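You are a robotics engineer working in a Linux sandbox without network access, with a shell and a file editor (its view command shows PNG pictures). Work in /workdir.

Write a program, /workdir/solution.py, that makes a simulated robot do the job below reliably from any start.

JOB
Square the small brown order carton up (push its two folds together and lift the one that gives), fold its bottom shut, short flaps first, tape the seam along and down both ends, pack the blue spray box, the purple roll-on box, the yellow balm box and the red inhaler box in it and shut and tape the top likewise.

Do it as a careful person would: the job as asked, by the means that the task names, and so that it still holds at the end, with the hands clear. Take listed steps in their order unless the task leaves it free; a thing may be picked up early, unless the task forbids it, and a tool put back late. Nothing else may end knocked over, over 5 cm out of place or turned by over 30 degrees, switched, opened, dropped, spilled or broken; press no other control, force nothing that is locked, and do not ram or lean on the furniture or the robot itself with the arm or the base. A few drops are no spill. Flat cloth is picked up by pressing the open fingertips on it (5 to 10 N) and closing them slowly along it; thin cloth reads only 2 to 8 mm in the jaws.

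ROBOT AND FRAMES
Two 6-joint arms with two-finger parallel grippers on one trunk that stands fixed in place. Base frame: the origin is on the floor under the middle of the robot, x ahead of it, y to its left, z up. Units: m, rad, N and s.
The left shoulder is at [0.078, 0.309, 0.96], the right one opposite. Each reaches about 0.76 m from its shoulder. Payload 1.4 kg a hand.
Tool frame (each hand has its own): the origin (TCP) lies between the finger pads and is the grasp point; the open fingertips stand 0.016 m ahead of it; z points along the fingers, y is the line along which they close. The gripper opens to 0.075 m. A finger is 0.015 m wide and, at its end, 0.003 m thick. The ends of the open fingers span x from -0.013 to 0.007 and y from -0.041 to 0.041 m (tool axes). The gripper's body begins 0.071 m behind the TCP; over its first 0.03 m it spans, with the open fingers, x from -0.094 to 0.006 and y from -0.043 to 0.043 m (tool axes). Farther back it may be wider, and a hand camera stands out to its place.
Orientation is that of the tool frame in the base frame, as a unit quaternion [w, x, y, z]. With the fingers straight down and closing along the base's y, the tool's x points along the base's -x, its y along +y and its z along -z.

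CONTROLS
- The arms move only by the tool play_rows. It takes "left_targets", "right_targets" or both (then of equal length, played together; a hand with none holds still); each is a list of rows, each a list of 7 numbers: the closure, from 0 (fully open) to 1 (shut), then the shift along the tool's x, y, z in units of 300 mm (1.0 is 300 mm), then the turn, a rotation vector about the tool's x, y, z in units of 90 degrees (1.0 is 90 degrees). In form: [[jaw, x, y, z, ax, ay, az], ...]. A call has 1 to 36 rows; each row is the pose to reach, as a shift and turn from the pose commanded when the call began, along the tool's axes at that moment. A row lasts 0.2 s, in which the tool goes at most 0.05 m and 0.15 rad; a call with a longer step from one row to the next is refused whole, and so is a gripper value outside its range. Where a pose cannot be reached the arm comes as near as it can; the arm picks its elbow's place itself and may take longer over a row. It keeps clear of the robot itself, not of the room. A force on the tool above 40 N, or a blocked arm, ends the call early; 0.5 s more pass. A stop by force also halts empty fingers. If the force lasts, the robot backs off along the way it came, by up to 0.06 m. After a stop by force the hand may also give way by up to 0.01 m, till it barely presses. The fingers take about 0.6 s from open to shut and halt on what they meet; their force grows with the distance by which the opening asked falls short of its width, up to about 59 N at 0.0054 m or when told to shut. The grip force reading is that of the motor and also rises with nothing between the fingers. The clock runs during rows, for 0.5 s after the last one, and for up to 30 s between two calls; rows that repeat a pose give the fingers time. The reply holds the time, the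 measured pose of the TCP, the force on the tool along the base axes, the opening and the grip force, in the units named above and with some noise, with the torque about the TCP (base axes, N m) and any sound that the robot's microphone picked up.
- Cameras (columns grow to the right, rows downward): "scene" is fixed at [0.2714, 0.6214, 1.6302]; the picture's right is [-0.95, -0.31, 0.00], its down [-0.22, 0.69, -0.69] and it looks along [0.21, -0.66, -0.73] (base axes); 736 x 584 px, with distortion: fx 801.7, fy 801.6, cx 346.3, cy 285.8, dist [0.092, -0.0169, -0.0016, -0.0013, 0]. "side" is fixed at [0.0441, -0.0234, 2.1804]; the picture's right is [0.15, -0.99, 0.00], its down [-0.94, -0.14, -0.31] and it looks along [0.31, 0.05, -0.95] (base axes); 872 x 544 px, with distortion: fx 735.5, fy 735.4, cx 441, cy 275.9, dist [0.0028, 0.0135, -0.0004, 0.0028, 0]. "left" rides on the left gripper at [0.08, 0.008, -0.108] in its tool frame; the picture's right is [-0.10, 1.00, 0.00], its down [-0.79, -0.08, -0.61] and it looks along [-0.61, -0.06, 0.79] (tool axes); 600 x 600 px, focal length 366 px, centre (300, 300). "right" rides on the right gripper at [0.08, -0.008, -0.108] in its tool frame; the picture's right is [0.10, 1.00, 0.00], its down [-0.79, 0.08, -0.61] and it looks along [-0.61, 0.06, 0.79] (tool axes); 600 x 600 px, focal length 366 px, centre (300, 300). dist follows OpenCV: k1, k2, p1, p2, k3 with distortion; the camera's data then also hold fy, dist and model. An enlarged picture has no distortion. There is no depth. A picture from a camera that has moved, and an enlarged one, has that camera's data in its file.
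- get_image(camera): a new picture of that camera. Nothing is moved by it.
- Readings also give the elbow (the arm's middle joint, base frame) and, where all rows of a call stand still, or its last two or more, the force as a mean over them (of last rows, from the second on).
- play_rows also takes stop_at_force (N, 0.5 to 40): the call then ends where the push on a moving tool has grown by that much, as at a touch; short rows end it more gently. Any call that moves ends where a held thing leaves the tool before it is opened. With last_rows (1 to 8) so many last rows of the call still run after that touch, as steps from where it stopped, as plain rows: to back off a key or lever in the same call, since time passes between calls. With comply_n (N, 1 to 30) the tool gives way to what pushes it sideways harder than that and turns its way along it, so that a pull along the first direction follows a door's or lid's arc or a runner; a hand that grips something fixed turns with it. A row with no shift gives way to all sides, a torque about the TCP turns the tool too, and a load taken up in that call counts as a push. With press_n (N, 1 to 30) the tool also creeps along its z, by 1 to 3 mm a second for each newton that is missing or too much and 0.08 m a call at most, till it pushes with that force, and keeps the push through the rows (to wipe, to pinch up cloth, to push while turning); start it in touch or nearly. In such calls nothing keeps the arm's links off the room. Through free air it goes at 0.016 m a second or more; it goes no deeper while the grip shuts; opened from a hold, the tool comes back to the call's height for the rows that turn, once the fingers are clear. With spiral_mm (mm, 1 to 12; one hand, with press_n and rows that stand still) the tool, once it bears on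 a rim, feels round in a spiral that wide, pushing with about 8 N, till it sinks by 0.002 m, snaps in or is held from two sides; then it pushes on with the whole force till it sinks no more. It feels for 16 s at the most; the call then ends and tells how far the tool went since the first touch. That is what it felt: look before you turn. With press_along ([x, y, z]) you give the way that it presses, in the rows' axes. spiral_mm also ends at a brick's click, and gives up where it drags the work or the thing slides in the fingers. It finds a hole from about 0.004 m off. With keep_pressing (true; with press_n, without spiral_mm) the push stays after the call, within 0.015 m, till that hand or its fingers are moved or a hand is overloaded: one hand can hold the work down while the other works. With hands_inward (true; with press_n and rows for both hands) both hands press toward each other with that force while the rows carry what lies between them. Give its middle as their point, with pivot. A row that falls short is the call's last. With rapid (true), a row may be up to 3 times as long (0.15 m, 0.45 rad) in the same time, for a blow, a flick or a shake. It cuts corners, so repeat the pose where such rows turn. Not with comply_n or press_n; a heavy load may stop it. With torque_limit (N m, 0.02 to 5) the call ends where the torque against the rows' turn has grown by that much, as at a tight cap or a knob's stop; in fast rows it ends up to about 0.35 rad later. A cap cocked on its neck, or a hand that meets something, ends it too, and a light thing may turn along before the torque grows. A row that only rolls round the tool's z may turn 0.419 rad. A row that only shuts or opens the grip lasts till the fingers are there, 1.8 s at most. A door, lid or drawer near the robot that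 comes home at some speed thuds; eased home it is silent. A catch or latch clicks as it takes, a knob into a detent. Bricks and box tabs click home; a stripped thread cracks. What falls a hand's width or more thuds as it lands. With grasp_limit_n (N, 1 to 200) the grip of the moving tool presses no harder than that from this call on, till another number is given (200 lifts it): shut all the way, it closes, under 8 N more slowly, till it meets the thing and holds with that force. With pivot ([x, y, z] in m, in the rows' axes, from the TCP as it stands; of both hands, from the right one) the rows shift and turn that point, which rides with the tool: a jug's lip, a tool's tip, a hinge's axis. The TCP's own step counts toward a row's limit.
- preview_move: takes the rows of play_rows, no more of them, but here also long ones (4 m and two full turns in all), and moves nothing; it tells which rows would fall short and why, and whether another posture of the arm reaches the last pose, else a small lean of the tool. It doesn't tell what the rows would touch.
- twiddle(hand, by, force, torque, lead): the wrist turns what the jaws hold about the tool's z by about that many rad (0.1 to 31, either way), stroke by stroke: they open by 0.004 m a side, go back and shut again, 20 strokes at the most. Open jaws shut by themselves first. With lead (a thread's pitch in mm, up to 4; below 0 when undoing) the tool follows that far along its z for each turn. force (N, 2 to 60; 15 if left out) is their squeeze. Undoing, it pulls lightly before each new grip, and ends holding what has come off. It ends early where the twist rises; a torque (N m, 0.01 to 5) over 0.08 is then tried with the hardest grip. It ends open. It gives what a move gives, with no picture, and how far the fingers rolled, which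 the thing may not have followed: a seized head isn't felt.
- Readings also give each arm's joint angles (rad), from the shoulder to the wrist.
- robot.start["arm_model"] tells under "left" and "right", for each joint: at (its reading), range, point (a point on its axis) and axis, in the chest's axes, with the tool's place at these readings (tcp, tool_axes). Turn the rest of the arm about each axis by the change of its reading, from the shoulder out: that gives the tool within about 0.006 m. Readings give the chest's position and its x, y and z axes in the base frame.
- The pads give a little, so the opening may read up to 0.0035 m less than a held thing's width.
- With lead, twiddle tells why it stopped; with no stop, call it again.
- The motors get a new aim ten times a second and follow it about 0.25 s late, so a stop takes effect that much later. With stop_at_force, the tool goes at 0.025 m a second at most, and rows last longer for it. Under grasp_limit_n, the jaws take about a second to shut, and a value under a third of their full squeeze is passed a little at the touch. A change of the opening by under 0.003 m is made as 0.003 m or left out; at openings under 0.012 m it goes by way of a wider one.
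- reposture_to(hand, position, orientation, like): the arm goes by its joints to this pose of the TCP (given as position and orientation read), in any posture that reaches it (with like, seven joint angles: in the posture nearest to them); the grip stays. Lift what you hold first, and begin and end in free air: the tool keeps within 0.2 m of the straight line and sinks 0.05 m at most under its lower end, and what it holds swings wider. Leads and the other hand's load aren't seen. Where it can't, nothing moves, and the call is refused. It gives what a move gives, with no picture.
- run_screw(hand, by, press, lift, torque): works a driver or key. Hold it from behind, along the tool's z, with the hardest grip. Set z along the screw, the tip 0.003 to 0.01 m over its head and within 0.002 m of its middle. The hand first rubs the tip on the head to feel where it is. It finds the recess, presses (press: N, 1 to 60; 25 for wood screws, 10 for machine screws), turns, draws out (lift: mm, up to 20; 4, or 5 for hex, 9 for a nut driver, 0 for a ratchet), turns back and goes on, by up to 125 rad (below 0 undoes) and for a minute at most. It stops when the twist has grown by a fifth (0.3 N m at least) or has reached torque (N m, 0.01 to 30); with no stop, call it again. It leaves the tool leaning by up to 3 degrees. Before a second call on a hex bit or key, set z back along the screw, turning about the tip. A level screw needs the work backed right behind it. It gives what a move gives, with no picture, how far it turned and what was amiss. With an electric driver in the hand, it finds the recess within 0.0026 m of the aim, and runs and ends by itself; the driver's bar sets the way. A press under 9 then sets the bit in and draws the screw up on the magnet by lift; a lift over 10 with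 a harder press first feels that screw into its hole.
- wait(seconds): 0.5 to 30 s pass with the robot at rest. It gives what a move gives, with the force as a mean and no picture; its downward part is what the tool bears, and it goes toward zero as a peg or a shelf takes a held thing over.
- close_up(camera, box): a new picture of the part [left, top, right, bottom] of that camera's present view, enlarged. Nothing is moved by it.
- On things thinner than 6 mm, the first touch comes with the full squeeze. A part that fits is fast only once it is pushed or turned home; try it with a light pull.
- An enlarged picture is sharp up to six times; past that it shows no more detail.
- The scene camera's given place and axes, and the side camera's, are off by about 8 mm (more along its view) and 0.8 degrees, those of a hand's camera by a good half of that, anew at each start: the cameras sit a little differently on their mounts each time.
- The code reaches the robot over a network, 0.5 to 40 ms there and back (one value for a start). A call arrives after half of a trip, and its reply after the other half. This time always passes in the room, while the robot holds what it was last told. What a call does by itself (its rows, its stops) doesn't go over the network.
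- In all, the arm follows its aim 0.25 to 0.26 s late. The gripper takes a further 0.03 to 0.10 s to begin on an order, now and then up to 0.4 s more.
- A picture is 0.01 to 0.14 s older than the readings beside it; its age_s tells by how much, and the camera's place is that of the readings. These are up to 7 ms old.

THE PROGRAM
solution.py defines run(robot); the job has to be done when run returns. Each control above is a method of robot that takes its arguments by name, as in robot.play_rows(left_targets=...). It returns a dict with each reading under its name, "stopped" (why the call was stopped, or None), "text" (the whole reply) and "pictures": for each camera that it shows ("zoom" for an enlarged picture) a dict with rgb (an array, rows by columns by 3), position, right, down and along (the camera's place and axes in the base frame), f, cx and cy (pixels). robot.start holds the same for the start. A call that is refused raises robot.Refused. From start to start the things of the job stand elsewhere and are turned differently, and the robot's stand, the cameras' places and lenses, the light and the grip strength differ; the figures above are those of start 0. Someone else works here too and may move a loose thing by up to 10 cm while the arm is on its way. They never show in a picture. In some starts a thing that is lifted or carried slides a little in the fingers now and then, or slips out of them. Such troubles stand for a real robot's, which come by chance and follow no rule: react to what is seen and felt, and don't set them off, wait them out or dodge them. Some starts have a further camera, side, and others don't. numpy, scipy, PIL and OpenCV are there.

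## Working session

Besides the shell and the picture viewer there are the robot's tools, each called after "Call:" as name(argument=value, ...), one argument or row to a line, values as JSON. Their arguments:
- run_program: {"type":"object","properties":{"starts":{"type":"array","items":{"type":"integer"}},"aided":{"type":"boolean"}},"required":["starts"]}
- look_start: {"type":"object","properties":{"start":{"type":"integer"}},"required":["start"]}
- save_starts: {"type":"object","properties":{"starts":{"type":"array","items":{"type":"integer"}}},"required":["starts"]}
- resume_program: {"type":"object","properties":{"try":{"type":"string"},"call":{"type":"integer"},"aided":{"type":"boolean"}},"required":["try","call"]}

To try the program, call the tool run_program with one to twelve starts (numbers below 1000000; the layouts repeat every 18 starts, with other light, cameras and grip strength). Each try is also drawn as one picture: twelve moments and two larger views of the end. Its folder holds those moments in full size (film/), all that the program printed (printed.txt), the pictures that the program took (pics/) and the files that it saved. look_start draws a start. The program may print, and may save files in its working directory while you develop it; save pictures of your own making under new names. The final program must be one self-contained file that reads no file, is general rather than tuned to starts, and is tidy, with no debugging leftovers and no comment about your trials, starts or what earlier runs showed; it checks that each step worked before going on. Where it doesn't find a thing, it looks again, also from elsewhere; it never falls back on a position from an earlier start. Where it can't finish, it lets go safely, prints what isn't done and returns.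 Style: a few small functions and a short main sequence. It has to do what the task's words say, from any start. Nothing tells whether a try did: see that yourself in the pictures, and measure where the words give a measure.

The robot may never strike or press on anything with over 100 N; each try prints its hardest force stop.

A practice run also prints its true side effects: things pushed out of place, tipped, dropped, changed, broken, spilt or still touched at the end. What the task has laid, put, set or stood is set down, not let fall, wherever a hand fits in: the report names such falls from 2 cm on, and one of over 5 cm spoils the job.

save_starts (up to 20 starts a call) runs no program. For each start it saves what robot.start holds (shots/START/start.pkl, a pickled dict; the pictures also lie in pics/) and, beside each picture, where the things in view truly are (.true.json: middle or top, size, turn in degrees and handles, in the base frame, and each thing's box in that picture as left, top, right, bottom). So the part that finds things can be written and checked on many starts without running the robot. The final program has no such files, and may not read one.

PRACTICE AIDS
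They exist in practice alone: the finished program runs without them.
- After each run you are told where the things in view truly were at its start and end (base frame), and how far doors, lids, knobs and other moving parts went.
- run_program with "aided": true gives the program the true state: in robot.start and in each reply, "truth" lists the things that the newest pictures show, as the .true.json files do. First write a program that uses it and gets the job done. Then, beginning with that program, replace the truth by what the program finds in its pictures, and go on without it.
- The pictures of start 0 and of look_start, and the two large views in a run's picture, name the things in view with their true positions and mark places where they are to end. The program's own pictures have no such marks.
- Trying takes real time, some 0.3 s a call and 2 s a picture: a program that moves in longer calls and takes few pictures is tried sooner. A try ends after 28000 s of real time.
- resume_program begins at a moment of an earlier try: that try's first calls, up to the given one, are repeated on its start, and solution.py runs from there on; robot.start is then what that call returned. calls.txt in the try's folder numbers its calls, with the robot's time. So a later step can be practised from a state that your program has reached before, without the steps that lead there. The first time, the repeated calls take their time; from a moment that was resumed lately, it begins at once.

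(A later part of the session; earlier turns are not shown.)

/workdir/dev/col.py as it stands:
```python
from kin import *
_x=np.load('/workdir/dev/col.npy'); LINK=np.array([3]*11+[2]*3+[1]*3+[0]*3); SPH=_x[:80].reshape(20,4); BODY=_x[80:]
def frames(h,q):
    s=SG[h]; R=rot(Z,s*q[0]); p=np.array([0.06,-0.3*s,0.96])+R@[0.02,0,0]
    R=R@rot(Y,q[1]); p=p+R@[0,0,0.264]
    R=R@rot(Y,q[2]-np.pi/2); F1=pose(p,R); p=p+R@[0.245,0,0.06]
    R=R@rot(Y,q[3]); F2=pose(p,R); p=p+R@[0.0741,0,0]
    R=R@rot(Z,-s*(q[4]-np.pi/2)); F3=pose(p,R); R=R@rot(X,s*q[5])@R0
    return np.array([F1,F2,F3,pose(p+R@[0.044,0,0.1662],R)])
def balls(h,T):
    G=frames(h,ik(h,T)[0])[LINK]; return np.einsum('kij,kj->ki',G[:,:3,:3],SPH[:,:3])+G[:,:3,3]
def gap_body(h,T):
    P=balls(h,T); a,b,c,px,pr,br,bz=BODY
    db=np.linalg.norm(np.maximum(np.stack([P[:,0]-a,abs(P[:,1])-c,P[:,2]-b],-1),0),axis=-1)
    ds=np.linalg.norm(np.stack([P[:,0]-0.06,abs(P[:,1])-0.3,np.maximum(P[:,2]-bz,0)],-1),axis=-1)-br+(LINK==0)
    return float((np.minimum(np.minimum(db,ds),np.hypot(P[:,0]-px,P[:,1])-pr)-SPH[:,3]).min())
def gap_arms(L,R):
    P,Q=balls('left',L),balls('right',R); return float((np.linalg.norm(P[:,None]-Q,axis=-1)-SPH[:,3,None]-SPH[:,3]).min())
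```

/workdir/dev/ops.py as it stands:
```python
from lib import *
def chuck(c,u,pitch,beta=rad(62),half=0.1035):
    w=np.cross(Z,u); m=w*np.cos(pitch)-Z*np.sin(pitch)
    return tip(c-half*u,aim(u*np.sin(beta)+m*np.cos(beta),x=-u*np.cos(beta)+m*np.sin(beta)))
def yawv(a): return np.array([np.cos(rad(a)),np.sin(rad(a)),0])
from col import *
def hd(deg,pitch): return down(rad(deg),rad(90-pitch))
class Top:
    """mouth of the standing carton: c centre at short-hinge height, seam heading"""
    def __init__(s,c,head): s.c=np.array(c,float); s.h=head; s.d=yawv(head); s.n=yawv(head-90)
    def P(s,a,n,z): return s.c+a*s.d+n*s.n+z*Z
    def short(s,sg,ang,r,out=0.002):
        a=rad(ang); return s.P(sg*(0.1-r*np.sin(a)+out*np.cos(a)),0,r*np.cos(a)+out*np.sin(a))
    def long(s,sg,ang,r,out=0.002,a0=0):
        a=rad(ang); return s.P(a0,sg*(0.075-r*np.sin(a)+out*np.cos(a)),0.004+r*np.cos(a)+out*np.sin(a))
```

```bash
cd /workdir; for r in 036 044 047 048; do echo "#### $r"; cat runs/${r}_start3/solution.py | cut -c1-260; echo "--"; cat runs/${r}_start3/printed.txt | cut -c1-220 | head -30; done
```

```text
#### 036
import sys; sys.path.insert(0,'/workdir/dev')
from ops import *
c=np.array([0.414,-0.142,0.8185]); yaw=-104
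def K(p,yaw,th=0): return pose(p,rot(Z,rad(yaw))@rot(X,rad(-th)))
def G(depth=0.038,pitch=0,dz=0,g=38):
    z=Y*np.cos(rad(g))+X*np.sin(rad(g)); R=aim(z*np.cos(rad(pitch))-Z*np.sin(rad(pitch)),x=np.cross(Z,z))
    return pose(np.array([0.01,-0.129+0.038,0.0765+dz])+(depth-0.038)*z,R)
K0=K(c,yaw); goal=np.array([0.41,-0.09,0.869])
pre=[K0@G(0.0,20,0.10),K0@G(-0.035,20,0.07),K0@G(-0.035,18,0.018)]; ins=[K0@G(0.0,14,0.012),K0@G(0.038,12,0.008)]
turn=[K(c+0.035*Z,yaw,12)@G(),K((0.39,-0.11,0.895),-90,30)@G(),K((0.39,-0.09,0.91),-70,60)@G(),K(goal+0.02*Z,-55,90)@G()]
def run(robot):
    b=Bot(robot); b.restore('026_start3','y'); u=yawv(yaw); w=np.cross(Z,u)
    T=b.want['left']; b.go(left=[shift(T,0.03*Z),shift(T,0.05*Z-0.03*w),shift(T,0.1*Z-0.04*w),shift(T,0.22*Z-0.02*w)],right=shift(b.want['right'],0.12*u+0.08*Z),v=0.015)
    b.jmove(left=pre[0],jaws={'left':0.0}); b.go(left=pre[1:]); b.show('pre',['left']); b.pic('left','l')
    b.go(left=ins,v=0.008); b.show('in',['left']); b.pic('side','b'); b.state()
    b.go(jl=1.0); b.show('shut',['left']); b.pic('side'); b.state()
    for T in turn: b.go(left=T,v=0.015); b.show('',['left']); b.pic('side'); b.state()
    b.go(left=K(goal,-55,90)@G(),v=0.005); b.show('down',['left']); b.pic('side','d'); b.state()
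    b.go(jl=0.4); T=b.want['left']; b.go(left=shift(T,-0.05*T[:3,2]+0.04*Z),v=0.01); b.pic('scene'); b.state(); print({k:v['centre'] for k,v in b.now.items() if 'wall' in k})
    b.dump('y')
if __name__=='__main__':
    for T in pre+ins+turn: print(T[:3,3].round(3),round(ik('left',T)[1],2),round(gap_body('left',T),3))
--
133 pre l e[ -4  7 -15][ 4 1 -0] F[ 1 -0 2] op75.1
135 in l e[ 1 -0 1][0 0 0] F[-3 4 4] op75.1
  T  [0.413, -0.142, 0.742] -103.0 0 lw92 rw92
137 shut l e[ 2 -5 8][-2 -1 -0] F[-2 2 2] op2.6
  T  [0.41, -0.135, 0.754] -104.0 6 bbf-4 lw92 rw92
139  l e[-0 2 -8][1 0 0] F[-1 -0 -5] op2.6
  T  [0.397, -0.135, 0.77] -103.0 12 lw91 rw91
141  l e[ 2 -3 -0][-1 -1 -1] F[ 0 -0 -5] op2.6
  T  [0.354, -0.115, 0.826] -90.0 29 rw90
143  l e[ 1 2 -3][ 0 -0 0] F[-6 8 -5] op2.6
  T  [0.327, -0.11, 0.864] -69.0 59 lw90 rw90
145  l e[ 4 5 -2][ 2 -1 1] F[-9 7 -5] op2.6
  T  [0.352, -0.126, 0.87] -54.0 85 rw90
147 down l e[2 2 5][ 0 -0 0] F[10 -7 6] op2.6
  T  [0.343, -0.131, 0.869] -54.0 90 rw89
  T  [0.343, -0.131, 0.869] -54.0 90 lw89 rw89
{'back wall': [0.47, -0.043, 0.869], 'left wall': [0.347, -0.004, 0.869], 'right wall': [0.466, -0.169, 0.869]}
== state y call 151
#### 044
import sys; sys.path.insert(0,'/workdir/dev')
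from ops import *
from solid import *
c=np.array([0.401,-0.074,0.918]); t=Top(c,90)
def SL(a,r=0.04,out=0.004): return tip(t.short(1,a,r,out)+0.02*t.n,hd(-90,25))
def HO(a,z,n=-0.03): return tip(t.P(a+0.012,n,z),hd(0,76))
def FL(beta,r,out=0.004): return tip(t.long(1,beta,r,out,a0=0.06),hd(-106,22))
def run(robot):
    b=Bot(robot); b.restore('035_start3','y')
    def see(tag,name=None):
        b.show(tag); b.zoom('scene',c,0.16,name); b.state()
    b.go(left=SL(40,0.05,0.015),right=shift(b.want['right'],0.05*Z-0.03*Y))
    b.jmove(right=HO(-0.06,0.1),jaws={'right':0.0}); b.track(left=[SL(70),SL(95,0.035,-0.008)],v=0.008); b.track(right=HO(-0.024,0.065),n=2); see('pre'); b.pic('right','r0')
    b.track(right=HO(-0.024,0.016),v=0.008); b.track(right=HO(0,0.016),v=0.008,n=2); see('dn'); b.go(right=HO(0,-0.008),v=0.005); see('hold','b'); b.pic('right','r1')
    b.relax('left'); b.go(left=shift(SL(95),0.04*Z+0.08*Y),v=0.015); see('off'); b.dump('x')
    b.go(left=shift(FL(0,0.068,0.025),0.06*Y)); b.track(left=FL(0,0.068,0.02),n=2); see('edge','c')
    for be,r,o in ((0,0.068,0),(15,0.064,-0.006),(30,0.06,-0.008),(50,0.056,-0.008),(70,0.052,-0.008),(90,0.05,-0.015)):
        b.go(left=FL(be,r,o),v=0.006); see(be,'d' if be==30 else 'e' if be==90 else None)
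    b.dump('y')
if __name__=='__main__':
    for nm,L,R in [('a',SL(95,0.035),HO(0,0)),('b',SL(95),HO(-0.024,0.065))]+[(be,FL(be,0.06,0.02),HO(0,0)) for be in (0,30,50,70,90)]:
        print(nm,round(ik('left',L)[1],2),round(ik('right',R)[1],2),round(gap_body('right',R),3),round(dist(solid('left',L),solid('right',R,0.075)),3))
    print(ik('right',HO(-0.06,0.1))[1])
--
204 pre l e[ 9 -4 17][-2 -3 -0] F[ 0 -0 6] op0.0 | r e[ 1 2 -2][ 0 -0 -0] F[1 1 3] op75.1
  T  [0.477, -0.076, 0.869] 90.0 90 lbf60 lw88 rbf88 rw88
209 dn l e[ 9 -4 17][-2 -3 -0] F[-1 -1 6] op0.0 | r e[ 2 -3 1][-1 -0 -0] F[-5 -7 -2] op75.1
  T  [0.478, -0.076, 0.869] 89.0 90 lbf78 lw87 rbf88 rw87
211 hold l e[ 6 -3 8][-1 -2 -0] F[ 0 -1 3] op0.0 | r e[2 1 2][ 0 -1 -0] F[ 4 -1 7] op75.1
  T  [0.478, -0.076, 0.869] 89.0 90 lbf100 lw88 rbf102 rw88
214 off l e[ 5 -1 -1][ 1 -0 1] F[-0 -1 -4] op0.0 | r e[2 1 1][ 0 -1 -0] F[2 0 6] op75.1
  T  [0.478, -0.076, 0.869] 89.0 90 lbf101 lw88 rbf104 rw88
== state x call 215
Traceback (most recent call last):
  File "solution.py", line 16, in run
    b.go(left=shift(FL(0,0.068,0.025),0.06*Y)); b.track(left=FL(0,0.068,0.02),n=2); see('edge','c')
    ~~~~^^^^^^^^^^^^^^^^^^^^^^^^^^^^^^^^^^^^^^
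  File "/workdir/dev/lib.py", line 77, in go
    return s.play(paths,jaws,**kw)
           ~~~~~~^^^^^^^^^^^^^^^^^
  File "/workdir/dev/lib.py", line 70, in play
    if worst[h][0]<-0.02: raise RuntimeError(f'reach {h} {worst[h]}')
                          ^^^^^^^^^^^^^^^^^^^^^^^^^^^^^^^^^^^^^^^^^^^
RuntimeError: reach left (np.float64(-0.3550137691020441), array([ 0.2189,  1.1587,  0.2402,  1.8909,  0.3885, -1.7307]))
#### 047
import sys; sys.path.insert(0,'/workdir/dev')
from ops import *
from solid import *
c=np.array([0.401,-0.072,0.918]); t=Top(c,89)
def HO(a,z,n=-0.038): return tip(Top([0.401,-0.074,0.918],90).P(a+0.012,n,z),hd(0,76))
def PI(beta,a=0.087,dz=0):
    H=t.P(0,0.075,0.004); T=pose(t.P(a,0.0768,0.004+0.055),hd(-91,15)); R=rot(t.d,-rad(beta))
    return pose(H+R@(T[:3,3]-H)+dz*Z,R@T[:3,:3])
def RP(z): return HO(-0.055,z,0.024)
def NF(beta,r,dz=0):
    return tip(t.long(-1,beta,r,0.004,a0=0.065)+dz*Z,hd(-88,30),(0,-0.025,0.016))
def run(robot):
    b=Bot(robot); b.restore('044_start3','x')
    def see(tag,name=None):
        b.show(tag); b.zoom('scene',c,0.16,name); b.state()
    b.go(right=HO(0,-0.003),v=0.003)
    b.go(left=PI(0,0.13),jl=0.4); b.track(left=PI(0),n=2,v=0.01); b.go(jl=1)
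    b.go(left=[PI(be,dz=-0.004) for be in (10,25,40,55,68)],v=0.006,w=0.06); see('rolled','a')
    b.go(right=[HO(0,0.03,-0.045),HO(0,0.055,-0.04)],v=0.01); b.go(right=RP(0.055),jr=1); b.track(right=RP(0.045),n=2); see('up','b')
    b.go(right=RP(0.016),v=0.005); see('press')
    b.go(jl=0.8); b.relax('left'); b.go(left=PI(68,0.15),v=0.01); see('out','c')
    b.go(right=RP(-0.016),v=0.006); see('flat','d'); b.dump('x')
    b.jmove(left=shift(NF(0,0.066),0.07*Z-0.01*X+0.03*Y),jaws={'left':1/3}); b.track(left=shift(NF(0,0.066),-0.015*X),n=2); see('near','e')
    for be,r in ((15,0.064),(35,0.06),(60,0.055),(80,0.052)):
        b.go(left=NF(be,r),v=0.006); see(be)
    b.track(left=NF(90,0.05,0.005),v=0.006); b.go(left=NF(90,0.05,-0.022),v=0.006); see('hold','f')
    b.relax('right'); b.go(right=RP(0.06),v=0.01); see('free','g')
    b.dump('y')
if __name__=='__main__':
    for nm,L,R,ol,orr in [(be,PI(be),HO(0,0),0.004,0.075) for be in (0,25,52,68)]+[('up',PI(68),HO(0,0.055,-0.04),0.004,0.075),('p',PI(68),RP(0.055),0,0),('p',PI(68),RP(0.016),0,0)]+[(be,NF(be,0.055),RP(0),0.05,0) for be in (0,45,90)]:
        print(nm,round(ik('left',L)[1],2),round(ik('right',R)[1],2),round(gap_body('left',L),3),round(dist(solid('left',L,ol),solid('right',R,orr)),3))
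--
221 rolled l e[-3 1 -0][-0 1 -0] F[2 0 4] op2.6 | r e[4 4 5][ 1 -2 -0] F[4 3 4] op75.1
  T  [0.474, -0.074, 0.869] 89.0 90 fbf68 lbf94 lw88 rbf96 rw88
226 up l e[-2 1 -1][-0 0 0] F[1 0 5] op2.6 | r e[ 1 6 -3][2 0 0] F[2 2 0] op0.0
  T  [0.476, -0.073, 0.87] 90.0 90 fbf68 lbf89 lw88 rbf87 rw88
228 press l e[-3 1 -2][0 0 0] F[2 1 4] op2.6 | r e[-1 2 17][ 1 -1 0] F[5 3 8] op0.0
  T  [0.476, -0.073, 0.869] 90.0 90 fbf69 lbf89 lw88 rbf88 rw88
231 out l e[ 2 -0 1][ 0 -0 1] F[ 4 -3 -5] op14.4 | r e[-0 3 16][ 1 -1 0] F[4 2 7] op0.0
  T  [0.477, -0.072, 0.869] 90.0 90 fbf70 lbf89 lw88 rbf88 rw88
233 flat l e[ 1 -1 1][ 0 -0 0] F[ 4 -3 -4] op14.4 | r e[-1 3 24][ 1 -1 0] F[ 2 2 15] op0.0
  T  [0.48, -0.072, 0.869] 90.0 90 fbf90 ftf4 lbf90 lw87 rbf90 rw87
== state x call 234
237 near l e[ 4 -3 1][-0 -0 0] F[2 1 3] op49.6 | r e[-0 3 24][ 1 -1 0] F[ 2 2 14] op0.0
  T  [0.481, -0.072, 0.869] 90.0 90 fbf90 ftf4 lbf90 lw87 rbf90 rw87
239 15 l e[-5 -3 2][-1 -0 -0] F[-8 1 -2] op49.6 | r e[ 3 3 24][ 1 -2 0] F[ 2 2 14] op0.0
  T  [0.484, -0.072, 0.869] 90.0 90 fbf90 ftf6 lbf90 lw88 rbf90 rw88
241 35 l e[-10 -6  7][-2 1 -1] F[-8 2 0] op49.6 | r e[10 3 24][ 1 -4 -0] F[ 1 1 11] op0.0
  T  [0.492, -0.072, 0.868] 90.0 89 bbf5 fbf90 ftf12 lbf90 lw88 rbf90 rw88
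243 60 l e[-17 -6 10][-2 3 -2] F[-9 2 1] op49.6 | r e[15 5 24][ 2 -5 -0] F[-1 -0 8] op0.0
  T  [0.499, -0.074, 0.867] 87.0 89 bbf4 fbf90 ftf13 lbf90 lw88 rbf90 rw88
245 80 l e[-18 -7 11][-2 3 -3] F[-2 -0 5] op50.0 | r e[16 6 24][ 2 -5 -0] F[-1 0 8] op0.0
  T  [0.503, -0.075, 0.867] 85.0 89 bbf3 fbf90 ftf13 lbf90 lw88 rbf90 rw88
248 hold l e[-4 -7 20][-3 -1 -2] F[-3 4 11] op50.3 | r e[22 8 24][ 2 -7 -0] F[ 1 -1 7] op0.0
  T  [0.513, -0.08, 0.867] 80.0 89 fbf90 lbf90 lw91 rbf90 rw91
250 free l e[10 -7 15][-2 -4 -1] F[-2 0 6] op49.6 | r e[ 3 -0 3][ 1 -1 -0] F[-7 -3 -5] op0.0
  T  [0.522, -0.097, 0.869] 73.0 90 fbf51 ftf3 lbf85 lw92 rbf90 rw92
== state y call 251
#### 048
import sys; sys.path.insert(0,'/workdir/dev')
from ops import *
from solid import *
c=np.array([0.403,-0.072,0.918]); t=Top(c,90)
def HO(a,z,n=-0.038): return tip(Top([0.401,-0.074,0.918],90).P(a+0.012,n,z),hd(0,76))
def PI(beta,a=0.087,dz=0,s=-1):
    H=t.P(0,s*0.075,0.004); T=pose(t.P(a,s*0.0768,0.004+0.055),hd(-90,15)); R=rot(t.d,-s*rad(beta))
    return pose(H+R@(T[:3,3]-H)+dz*Z,R@T[:3,:3])
def RP(z): return HO(-0.055,z,0.024)
def NF(beta,r,dz=0):
    return tip(t.long(-1,beta,r,0.004,a0=0.05)+dz*Z,hd(-88,35),(0,-0.02,0.016))
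def run(robot):
    b=Bot(robot); b.restore('047_start3','x')
    def see(tag,name=None):
        b.show(tag); b.zoom('scene',c,0.16,name); b.state()
    b.jmove(left=PI(0,0.15),jaws={'left':0.4}); b.track(left=PI(0),n=2,v=0.01); b.go(jl=1); see('shut')
    b.go(left=[PI(be,dz=-0.003) for be in (10,25,40,55,68)],v=0.006,w=0.06); see('rolled','a'); b.call('wait',seconds=5)
    b.go(left=[PI(be) for be in (55,42)],v=0.01); b.go(jl=0.7); b.relax('left'); b.go(left=PI(42,0.15),v=0.01); see('out','b')
    b.go(left=shift(NF(35,0.06),0.06*Z-0.015*X+0.05*Y),jl=0.47); b.track(left=shift(NF(35,0.06),-0.012*X+0.008*Z),n=2); see('near','c')
    for be,r in ((50,0.058),(70,0.055)):
        b.go(left=NF(be,r),v=0.006); see(be)
    b.track(left=NF(90,0.055,0.005),v=0.006); b.go(left=NF(90,0.055,-0.026),v=0.006); see('hold','d')
    b.relax('right'); b.go(right=RP(0.06),v=0.01); see('free','e')
    b.dump('y')
if __name__=='__main__':
    for nm,L,R,ol,orr in [(be,PI(be),RP(0),0.004,0) for be in (0,25,52,68)]+[('o',PI(0,0.15),RP(0),0.04,0),('o',PI(42,0.15),RP(0),0.04,0)]+[(be,NF(be,0.055),RP(0),0.05,0) for be in (35,90)]:
        print(nm,round(ik('left',L)[1],2),round(ik('right',R)[1],2),round(gap_body('left',L),3),round(dist(solid('left',L,ol),solid('right',R,orr)),3))
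--
238 shut l e[ 2 -1 -0][ 0 -0 0] F[-2 3 -1] op2.6 | r e[-0 3 24][ 2 -1 0] F[ 2 2 14] op0.0
  T  [0.481, -0.072, 0.869] 90.0 90 fbf90 ftf4 lbf90 lw87 rbf90 rw87
240 rolled l e[ 8 -2 9][-1 -6 1] F[-4 2 2] op2.6 | r e[ 6 3 24][ 1 -3 -0] F[-1 0 13] op0.0
  T  [0.487, -0.072, 0.868] 91.0 90 bbf60 fbf90 ftf8 lbf90 lw88 rbf90 rw88
245 out l e[ 5 -1 -2][ 1 -1 0] F[-7 -2 0] op22.6 | r e[ 6 3 24][ 1 -3 0] F[ 0 0 12] op0.0
  T  [0.487, -0.072, 0.868] 91.0 90 bbf34 fbf90 ftf7 lbf90 lw88 rbf90 rw88
249 near l e[ 3 -1 1][-0 -0 0] F[1 1 3] op39.6 | r e[ 6 3 24][ 1 -3 0] F[ 0 0 12] op0.0
  T  [0.487, -0.072, 0.868] 91.0 90 bbf34 fbf90 ftf7 lbf90 lw88 rbf90 rw88
251 50 l e[-4 -0 1][-0 1 -0] F[-7 3 -1] op39.6 | r e[ 6 3 24][ 1 -3 0] F[-1 0 12] op0.0
  T  [0.487, -0.072, 0.868] 91.0 90 bbf39 fbf90 ftf7 lbf90 lw88 rbf90 rw88
253 70 l e[-6 -3 11][-1 1 -1] F[-3 1 6] op39.6 | r e[ 7 3 24][ 1 -3 -0] F[ 0 0 11] op0.0
  T  [0.488, -0.072, 0.868] 91.0 90 bbf51 fbf90 ftf8 lbf90 lw88 rbf90 rw88
256 hold l e[ 12 -13 25][-5 -5 -2] F[-1 -0 10] op39.6 | r e[ 8 3 24][ 1 -3 -0] F[-1 -0 12] op0.0
  T  [0.489, -0.072, 0.868] 91.0 90 bbf90 fbf90 ftf9 lbf90 lw88 rbf90 rw88
258 free l e[ 16 -14 26][-5 -7 -2] F[ 0 -1 9] op39.6 | r e[2 0 3][ 1 -1 0] F[-8 -3 -4] op0.0
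  T  [0.483, -0.072, 0.869] 91.0 90 bbf90 fbf83 ftf4 lbf90 lw88 rbf90 rw88
== state y call 259
```

```bash
cd /workdir; for r in 035 053 054 056; do echo "#### $r"; cat runs/${r}_start3/solution.py | cut -c1-260; echo "--"; cat runs/${r}_start3/printed.txt | cut -c1-200 | head -36; done; cat dev/t5.py dev/gun.py | cut -c1-220
```

```text
#### 035
import sys; sys.path.insert(0,'/workdir/dev')
from ops import *
from col import *
c=np.array([0.399,-0.068,0.918])
def S(s,a,r=0.05,pitch=45,out=0.004):
    d=Z*np.cos(rad(a))-s*Y*np.sin(rad(a)); n=s*Y*np.cos(rad(a))+Z*np.sin(rad(a))
    return tip(c+0.1*s*Y+r*d+out*n,down(rad(-90*s),rad(90-pitch)))
def both(L,**k): return dict(left=[S(1,a,**k) for a in L],right=[S(-1,a,**k) for a in L])
def run(robot):
    b=Bot(robot); b.restore('033_start3','y')
    b.go(jl=0.3); T=b.want['left']; b.go(left=[shift(T,0.03*Z),pose(T[:3,3]+0.11*Z,rot(Y,rad(0))@rot(X,rad(-30))@T[:3,:3])],v=0.01)
    b.jmove(right=shift(S(-1,0),0.03*Z-0.08*Y))
    b.go(left=shift(S(1,0),0.06*Z+0.04*Y),jl=1); b.go(**both([0],out=0.03)); b.pic('scene'); b.state(); b.dump('x')
    for a in (20,45,70,90):
        b.go(**both([a]),v=0.008); b.show(a); b.pic('scene'); b.state()
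    b.pic('scene','a')
    b.go(**both([70,45,20,10]),v=0.008); b.pic('scene'); b.state()
    b.go(**both([20,45,70,90]),v=0.008)
    for a in (105,120,135,150):
        b.go(**both([a],r=0.035,pitch=50),v=0.008); b.show(a); b.pic('scene'); b.state()
    b.pic('scene','b')
    b.go(**both([130,110,90],r=0.035,pitch=50),v=0.008);b.go(**both([70,45,20]),v=0.008); b.pic('scene','c'); b.state()
    b.call('wait',seconds=20); b.pic('scene'); b.state()
    b.dump('y')
if __name__=='__main__':
    for a,k in ((0,{}),(90,{}),(120,dict(r=0.035,pitch=50)),(150,dict(r=0.035,pitch=50))): print(ik('left',S(1,a,**k))[1],ik('right',S(-1,a,**k))[1],gap_arms(S(1,a,**k),S(-1,a,**k)))
--
  !! jmove reach right -0.019363768805457093 [-0.1456  0.3152  1.4152  1.5553  0.7959 -1.7753]
  T  [0.476, -0.071, 0.869] 90.0 90 lw88 rw88
== state x call 173
174 20 l e[ 0 13 -4][2 1 2] F[-8 6 -2] op0.0 | r e[ 0 -13 -2][-2 0 -1] F[ 7 -6 2] op0.0
  T  [0.476, -0.07, 0.869] 90.0 90 lbf10 lw88 rbf10 rw88
176 45 l e[ 3 21 -3][4 1 3] F[-6 8 -0] op0.0 | r e[ -1 -21 -3][-4 0 -2] F[ 6 -9 4] op0.0
  T  [0.476, -0.07, 0.869] 90.0 90 lbf26 lw88 rbf26 rw88
178 70 l e[ 3 20 3][3 1 3] F[-1 7 6] op0.0 | r e[ 1 -20  3][-3 -0 -2] F[ 1 -8 8] op0.0
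  T  [0.477, -0.07, 0.869] 90.0 90 lbf53 lw88 rbf49 rw88
180 90 l e[ 4 18 8][2 0 3] F[1 6 7] op0.0 | r e[ 3 -17  7][-3 -1 -2] F[-0 -7 9] op0.0
  T  [0.479, -0.07, 0.869] 90.0 90 ftf3 lbf83 lw88 rbf75 rw88
  T  [0.475, -0.071, 0.869] 90.0 90 lbf41 lw87 rbf37 rw87
186 105 l e[ 4 -8 17][-3 -1 -0] F[-8 4 1] op0.0 | r e[ 3 7 13][ 4 -1 0] F[-7 -0 2] op0.0
  T  [0.48, -0.072, 0.869] 90.0 90 ftf4 lbf88 lw88 rbf78 rw88
188 120 l e[ 5 -10 20][-4 -2 -1] F[-1 -0 6] op0.0 | r e[ 6 7 15][ 3 -2 0] F[-0 0 5] op0.0
  T  [0.48, -0.072, 0.869] 90.0 90 ftf4 lbf97 lw88 rbf85 rw88
190 135 l e[ 7 -14 21][-4 -3 -1] F[ 0 -1 6] op0.0 | r e[ 6 11 14][ 3 -2 1] F[-0 3 8] op0.0
  T  [0.478, -0.072, 0.869] 90.0 90 ftf3 lbf109 lw88 rbf95 rw88
192 150 l e[ 10 -17 23][-4 -4 -1] F[ 1 -2 6] op0.0 | r e[ 5 15 16][ 4 -2 1] F[-0 3 6] op0.0
  T  [0.478, -0.072, 0.869] 90.0 90 ftf3 lbf116 lw88 rbf102 rw88
  T  [0.475, -0.073, 0.869] 90.0 90 lbf60 lw88 rbf52 rw88
  T  [0.475, -0.073, 0.869] 90.0 90 lbf60 lw88 rbf52 rw88
== state y call 199
#### 053
import sys; sys.path.insert(0,'/workdir/dev')
from t5 import *
from ops import *
from solid import *
c=np.array([0.406,-0.072,0.9255]); d=yawv(91); gr=pose([0.003,-0.005,0],rot(Z,rad(-7)))@pose([0,0,0.009])@grip(1,0); AT=(inv(gr)@np.r_[ROLLER,1])[:3]
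def W(out,dep,g): return gun_on(c-(0.1035+0.012+out)*d-dep*Z,d,g)@gr
def run(robot):
    b=Bot(robot); b.restore('051_start3','x')
    def see(tag,name=None,cam='side'):
        b.show(tag); b.zoom(cam,c-0.08*d,0.1,name); b.state(); t=b.now.get('red tape gun'); print('  gun',t and (t['centre'],t['yaw'],t['tilt'],t['foot_top_z']),[(k,v) for k,v in b.now.items() if 'tape' in k and 'gun' not in k])
    b.press('left',-20*Z-4*d)
    b.go(right=W(-0.005,0.035,83),v=0.005); b.press('right',6*d,AT); b.call('wait',seconds=3); see('press','a')
    b.go(right=W(-0.005,0.02,83),v=0.003); see('up','b')
    b.go(right=W(-0.005,0.005,83),v=0.003); see('up','c')
    b.press('right',5*d-5*Z,AT,T=W(-0.009,-0.008,75)); b.press('right',-10*Z,AT,T=W(-0.02,-0.012,65)); see('top','d')
    b.go(right=W(-0.06,-0.012,60),v=0.003); see('top','e')
    b.press('right',0*Z,AT); b.go(right=W(-0.06,-0.045,60),v=0.005); see('off','f')
--
   NOTE 290 ['heard: rip']
291 press l e[ 2 -3 -0][ 0 -0 -0] F[-2 1 16] op39.6 | r e[-2 2 -1][ 1 -1 1] F[-4 -9 -8] op21.8
  T  [0.482, -0.072, 0.869] 91.0 90 bbf90 btf3 fbf90 ftf3 lbf90 lw88 rbf90 rw88
  gun ([0.407, -0.22, 1.029], -88.0, 90, [0.869, 1.189]) []
   NOTE 293 ['heard: rip']
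293 up l e[ 2 -3 -0][ 0 -1 -0] F[-1 1 16] op39.6 | r e[-4 0 2][ 1 -1 1] F[ 1 -5 -10] op21.8
  T  [0.482, -0.071, 0.869] 91.0 90 bbf90 btf3 fbf90 ftf3 lbf90 lw88 rbf90 rw88
  gun ([0.406, -0.22, 1.046], -80.0, 91, [0.886, 1.206]) []
   NOTE 295 ['heard: rip']
295 up l e[ 2 -3 -0][ 0 -1 -0] F[-1 1 16] op39.6 | r e[-4 -0 4][ 1 -2 0] F[ 0 -4 -10] op21.8
  T  [0.482, -0.071, 0.869] 91.0 90 bbf90 btf3 fbf90 ftf3 lbf90 lw88 rbf90 rw88
  gun ([0.406, -0.22, 1.063], -77.0, 91, [0.903, 1.223]) []
   NOTE 297 ['heard: rip']
   NOTE 298 ['heard: snap']
298 top l e[ 2 -4 -0][ 0 -1 -0] F[-2 0 16] op39.6 | r e[ -6 -7 -57][-5 8 -0] F[-2 -6 -7] op21.8
  T  [0.482, -0.072, 0.869] 91.0 90 bbf90 btf3 fbf90 ftf3 lbf90 lw88 rbf90 rw88
  gun ([0.398, -0.167, 1.033], -102.0, 82, [0.867, 1.199]) []
300 top l e[ 2 -4 -0][ 0 -1 -0] F[-2 0 15] op39.6 | r e[ -4 -27 -51][-10  7 -5] F[ -1 -10 -5] op21.8
  T  [0.482, -0.071, 0.869] 91.0 90 bbf90 btf3 fbf90 ftf4 lbf90 lw88 rbf90 rw88
  gun ([0.398, -0.136, 1.043], -100.0, 84, [0.884, 1.202]) []
303 off l e[ 2 -4 -0][ 0 -1 -0] F[-1 0 16] op39.6 | r e[-3 -9 5][-0 -1 -2] F[ 1 -0 -8] op21.8
  T  [0.482, -0.071, 0.869] 91.0 90 bbf90 btf3 fbf90 ftf4 lbf90 lw88 rbf90 rw88
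  gun ([0.407, -0.11, 1.122], -87.0, 91, [0.958, 1.286]) []
#### 054
import sys; sys.path.insert(0,'/workdir/dev')
from t5 import *
from ops import *
from solid import *
c=np.array([0.406,-0.072,0.9255]); d=yawv(91); gr=pose([0.009,-0.005,0],rot(Z,rad(-6)))@pose([0,0,0.004])@grip(1,0); AT=(inv(gr)@np.r_[ROLLER,1])[:3]
def W(a,z,g): return gun_on(c+a*d+z*Z,d,g)@gr
E=0.1155
def run(robot):
    b=Bot(robot); b.restore('051_start3','x')
    def see(tag,name=None,cam='side'):
        b.show(tag); b.zoom(cam,c,0.12,name); t=b.now.get('red tape gun'); b.state(str(t and (t['centre'],t['foot_top_z'])))
    b.press('left',-20*Z-4*d)
    b.go(right=W(-E,-0.04,83),v=0.005); b.press('right',6*d,AT); see('press')
    b.go(right=W(-E,0.0,83),v=0.004); see('up')
    b.press('right',3*d,AT,T=W(-E+0.004,0.012,83)); see('edge','a'); b.press('right',-3*Z+2*d,AT,T=W(-0.085,0.014,80)); see('top','b')
    b.press('right',-7*Z+2*d,AT,T=W(-0.06,0.012,80),n=4); b.go(right=W(0.0,0.012,80),v=0.005); see('mid','c'); b.dump('x')
    b.press('left',0*Z); T=b.want['left']; b.go(left=[shift(T,0.03*Z+0.02*d),shift(T,0.06*Z+0.12*d)]); b.jmove(left=pose([0.42,0.4,1.05],hd(0,60))); see('left off')
    b.go(right=W(0.085,0.012,45),v=0.005,w=0.04); see('end','d'); b.dump('y')
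    b.press('right',-2*Z,AT,T=W(0.105,0.01,42)); see('corner'); b.press('right',-1*Z,AT,T=W(E,-0.005,40)); see('over','e','scene')
    b.go(right=W(E-0.003,-0.045,40),v=0.003); see('down','f','scene')
    b.go(right=W(E+0.05,-0.045,40),v=0.005); see('away','g','scene'); b.pic('left','l')
if __name__=='__main__':
    L=tip(c+0.05*d,hd(-88,35))
    for a,z,g in ((-E,-.04,83),(0,.012,80),(.085,.012,45),(E,-.045,40),(E+.05,-.045,40)):
        T=W(a,z,g); print(round(ik('right',T)[1],2),round(gap_body('right',T),3),round(dist(solid('left',L,0.04),solid('right',T,0.02)),3),round(dist(solid('left',pose([0.42,0.4,1.05],hd(0,60)),0.04),solid('right',T,0.02)),3))
--
290 press l e[ 2 -3 -0][ 0 -0 -0] F[-3 1 15] op39.6 | r e[-2 5 4][ 2 -1 1] F[-0 -6 -3] op21.8
  T ([0.414, -0.221, 1.023], [0.863, 1.182]) [0.482, -0.072, 0.869] 91.0 90 bbf90 btf3 fbf90 ftf3 lbf90 lw88 rbf90 rw88
   NOTE 292 ['heard: rip, rip']
292 up l e[ 2 -3 -0][ 0 -0 -0] F[-2 1 16] op39.6 | r e[-3 4 4][ 2 -2 1] F[ 2 -6 -9] op21.8
  T ([0.412, -0.221, 1.061], [0.901, 1.221]) [0.482, -0.072, 0.869] 91.0 90 bbf90 btf3 fbf90 ftf3 lbf90 lw88 rbf90 rw88
294 edge l e[ 2 -3 -0][ 0 -0 -0] F[-3 1 16] op39.6 | r e[-3 8 12][ 4 -3 2] F[-2 -3 -9] op21.8
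  T ([0.414, -0.209, 1.081], [0.922, 1.24]) [0.482, -0.072, 0.869] 91.0 90 bbf90 btf3 fbf90 ftf3 lbf90 lw88 rbf90 rw88
296 top l e[ 2 -3 -0][ 0 -0 -0] F[-2 1 15] op39.6 | r e[-3 8 8][ 4 -2 3] F[-3 -4 -4] op21.8
  T ([0.415, -0.175, 1.083], [0.921, 1.244]) [0.482, -0.072, 0.869] 91.0 90 bbf90 btf3 fbf90 ftf3 lbf90 lw88 rbf90 rw88
   NOTE 298 ['heard: rip']
   NOTE 299 ['heard: rip, rip']
299 mid l e[ 2 -3 -1][ 0 -1 -0] F[-2 1 14] op39.6 | r e[-2 4 7][ 3 -1 1] F[-1 -5 0] op21.8
  T ([0.414, -0.097, 1.083], [0.921, 1.246]) [0.482, -0.072, 0.869] 91.0 90 bbf90 btf3 fbf90 ftf3 lbf90 lw88 rbf90 rw88
== state x call 300
303 left off l e[ 1 -2 2][ 0 -0 -1] F[ 0 -0 -4] op39.6 | r e[-2 5 8][ 3 -1 1] F[-1 -4 1] op21.8
  T ([0.414, -0.096, 1.083], [0.921, 1.246]) [0.482, -0.072, 0.869] 91.0 90 bbf90 fbf90 ftf3 lbf90 lw88 rbf90 rw88
306 end l e[-0 0 4][ 0 -0 0] F[ 0 -0 -4] op39.6 | r e[-2 4 9][ 5 -1 2] F[-2 -9 -1] op21.8
  T ([0.416, 0.081, 1.074], [0.918, 1.23]) [0.482, -0.072, 0.869] 91.0 90 bbf90 fbf90 lbf90 lw88 rbf90 rw88
== state y call 307
308 corner l e[-0 0 4][ 0 -0 0] F[ 1 -0 -3] op39.6 | r e[-2 -1 4][ 3 -1 1] F[ -3 -10 -6] op21.8
  T ([0.416, 0.103, 1.064], [0.914, 1.215]) [0.481, -0.073, 0.869] 91.0 90 bbf90 fbf90 lbf90 rbf90 rw88
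   NOTE 310 ['heard: snap']
310 over l e[0 0 4][ 0 -0 0] F[ 0 0 -4] op39.6 | r e[-3 -4 14][ 2 -1 0] F[ -4 -12 -3] op21.8
  T ([0.415, 0.115, 1.058], [0.911, 1.204]) [0.481, -0.073, 0.869] 91.0 90 bbf90 fbf90 lbf90 rbf90 rw88
312 down l e[0 1 4][ 0 -1 0] F[ 1 -1 -2] op39.6 | r e[-1 -3 11][ 1 -1 -0] F[ 0 2 -2] op21.8
  T ([0.414, 0.113, 1.016], [0.871, 1.16]) [0.481, -0.083, 0.869] 91.0 90 bbf90 fbf90 lbf90 rbf90 rw88
314 away l e[0 1 5][ 0 -1 0] F[ 1 -1 -3] op39.6 | r e[ 0 -5 12][ 2 -1 -1] F[ -4 -14 -5] op21.8
  T ([0.418, 0.163, 1.014], [0.869, 1.16]) [0.481, -0.083, 0.869] 91.0 90 bbf90 fbf90 lbf90 rbf90 rw88
#### 056
import sys; sys.path.insert(0,'/workdir/dev')
from t5 import *
from ops import *
from solid import *
c=np.array([0.406,-0.072,0.9255]); d=yawv(91); n=yawv(1); gr=pose([0.009,-0.005,0],rot(Z,rad(-6)))@pose([0,0,0.004])@grip(1,0); AT=(inv(gr)@np.r_[ROLLER,1])[:3]
off=np.zeros(3)
def W(a,z,g): return gun_on(c+a*d+z*Z+off,d,g)@gr
E=0.1155
def run(robot):
    b=Bot(robot); b.restore('054_start3','x')
    def see(tag,name=None,cam='side'):
        b.zoom(cam,c+0.03*d,0.12,name); t=b.now.get('red tape gun'); k=b.now.get('carton')
        G,g=true_gun(t); p=(G@np.r_[ROLLER,1])[:3]-c; off[:]-=0.7*n*(p@n)
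        print(b.n,tag,'roller a%.0f n%.0f z%.0f g%.0f'%(p@d*1000,p@n*1000,p[2]*1000,g),'F',b.F('right').round(0),k and k['centre'])
    b.press('left',0*Z); T=b.want['left']; b.go(left=[shift(T,0.03*Z+0.02*d),shift(T,0.06*Z+0.12*d)]); b.jmove(left=pose([0.42,0.4,1.05],hd(0,60)))
    see('0'); b.press('right',-12*Z+2*d,AT)
    for a,g in ((0.02,75),(0.04,62),(0.06,50),(0.08,42)):
        b.go(right=W(a,0.012,g),v=0.004,w=0.03); see('top')
    b.dump('x',off=off)
    b.press('right',-6*Z+2*d,AT,T=W(0.098,0.01,38),n=5); see('corner'); b.press('right',-3*Z+2*d,AT,T=W(0.108,0.004,38)); see('over','a','scene')
    for z in (-0.008,-0.02,-0.035,-0.05):
        b.press('right',-3*Z,AT,T=W(0.112,z,36),n=4); see('down','b','scene')
    b.go(right=W(0.108,-0.05,60),v=0.005,w=0.03); see('tilt','c','scene')
    b.go(right=W(E+0.05,-0.05,50),v=0.005); see('away','d','scene'); b.pic('left','l')
--
304 0 roller a5 n9 z10 g81 F [-1. -4.  1.] [0.482, -0.072, 0.869]
307 top roller a17 n9 z10 g75 F [-1. -5.  6.] [0.483, -0.072, 0.869]
   NOTE 308 ['heard: rip, rip']
309 top roller a43 n6 z11 g63 F [-1. -6.  6.] [0.482, -0.072, 0.869]
   NOTE 310 ['heard: rip']
311 top roller a63 n5 z10 g51 F [-1. -8.  5.] [0.482, -0.072, 0.869]
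   NOTE 312 ['heard: rip, rip']
313 top roller a84 n3 z10 g43 F [-0. -9.  6.] [0.482, -0.072, 0.869]
== state x call 313
315 corner roller a110 n1 z9 g41 F [ -2. -10.  -1.] [0.482, -0.064, 0.874]
317 over roller a125 n-1 z-9 g42 F [ -2. -10.  -6.] [0.482, -0.073, 0.869]
319 down roller a114 n-4 z-16 g37 F [ -4. -10.  -4.] [0.482, -0.075, 0.869]
321 down roller a116 n-4 z-27 g37 F [ 0.  1. -1.] [0.482, -0.076, 0.869]
323 down roller a113 n-2 z-41 g37 F [ 0.  0. -0.] [0.482, -0.076, 0.869]
325 down roller a112 n-1 z-54 g36 F [-1.  1. -2.] [0.482, -0.076, 0.869]
327 tilt roller a100 n-2 z-66 g58 F [ 2.  8. -5.] [0.482, -0.096, 0.869]
   NOTE 328 ['heard: snap']
329 away roller a161 n5 z-60 g50 F [ -3. -12.  -5.] [0.482, -0.096, 0.869]
from gun import *
from ops import yawv
from col import *
def gun_on(P,d,gam): return gun_at(P,Z,d,gam-90)
def grip(rev,tau,a=-0.06):
    return pose([a,-0.017,-0.006],rot(Y,-rad(tau))@down(np.pi*rev))
def path(c,d,zt,g0=85,g1=45):
    L=0.1035+0.012
    return [(c-L*d+(zt-0.045)*Z,g0),(c-L*d+(zt+0.012)*Z,g0-10),(c+(zt+0.012)*Z,60),(c+L*d+(zt+0.012)*Z,g1),(c+L*d+(zt-0.045)*Z,g1-5),(c+L*d+(zt-0.045)*Z,g1+10)]
if __name__=='__main__':
  for rev,tau in ((0,20),(0,40),(0,55),(1,0),(1,25)):
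    print('rev',rev,'tau',tau); G=grip(rev,tau)
    for x in (0.36,0.42,0.48,0.54):
        row=''
        for y in (0.05,-0.05,-0.15,-0.25,-0.35):
            ok=[]
            for h in range(-180,180,10):
                m=min(ik('right',gun_on(P,yawv(h),g)@G)[1] for zt in (0.925,0.85) for P,g in path(np.array([x,y,0]),yawv(h),zt))
                if m>0.02: ok.append(h)
            runs=[]
            for h in ok:
                if runs and runs[-1][1]==h-10: runs[-1][1]=h
                else: runs.append([h,h])
            row+='%-22s'%(' '.join('%d..%d'%tuple(r) for r in runs) or '-')
        print('  ',x,row)
def true_gun(t):
    e=np.array(t['handles'][0])-t['centre']; h=yawv(t['yaw']); g=np.arctan2(e[2],-(e@h))+rad(10.9); a=np.cos(g)*h-np.sin(g)*Z
    b=np.sin(g)*h+np.cos(g)*Z; c=np.cross(a,b); r=np.arcsin(np.clip(np.cos(rad(t['tilt']))/max(np.cos(g),0.2),-1,1)); b=b*np.cos(r)+c*np.sin(-r)*np.sign(1)
    return pose(t['centre'],np.column_stack([a,b,np.cross(a,b)])),np.degrees(g)
from lib import *
ROLLER=np.array([0.1415,-0.0505,0]); 
def gunpose(t): return pose(t['centre'],rot(Z,rad(t['yaw'])))
def gripT(a=-0.06,tilt=20,dz=-0.006): return pose([a,-0.017,dz],down(0,rad(tilt)))
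def gun_at(P,n,d,phi):
    """gun pose with roller centre at P; n surface normal, d travel direction; phi contact direction in gun frame"""
    # gun frame at phi=-90: a=-d, b=n
    c=np.cross(-d,n); R=np.column_stack([-d,n,c])@rot(Z,-rad(phi+90))
    return pose(P-R@ROLLER,R)
```

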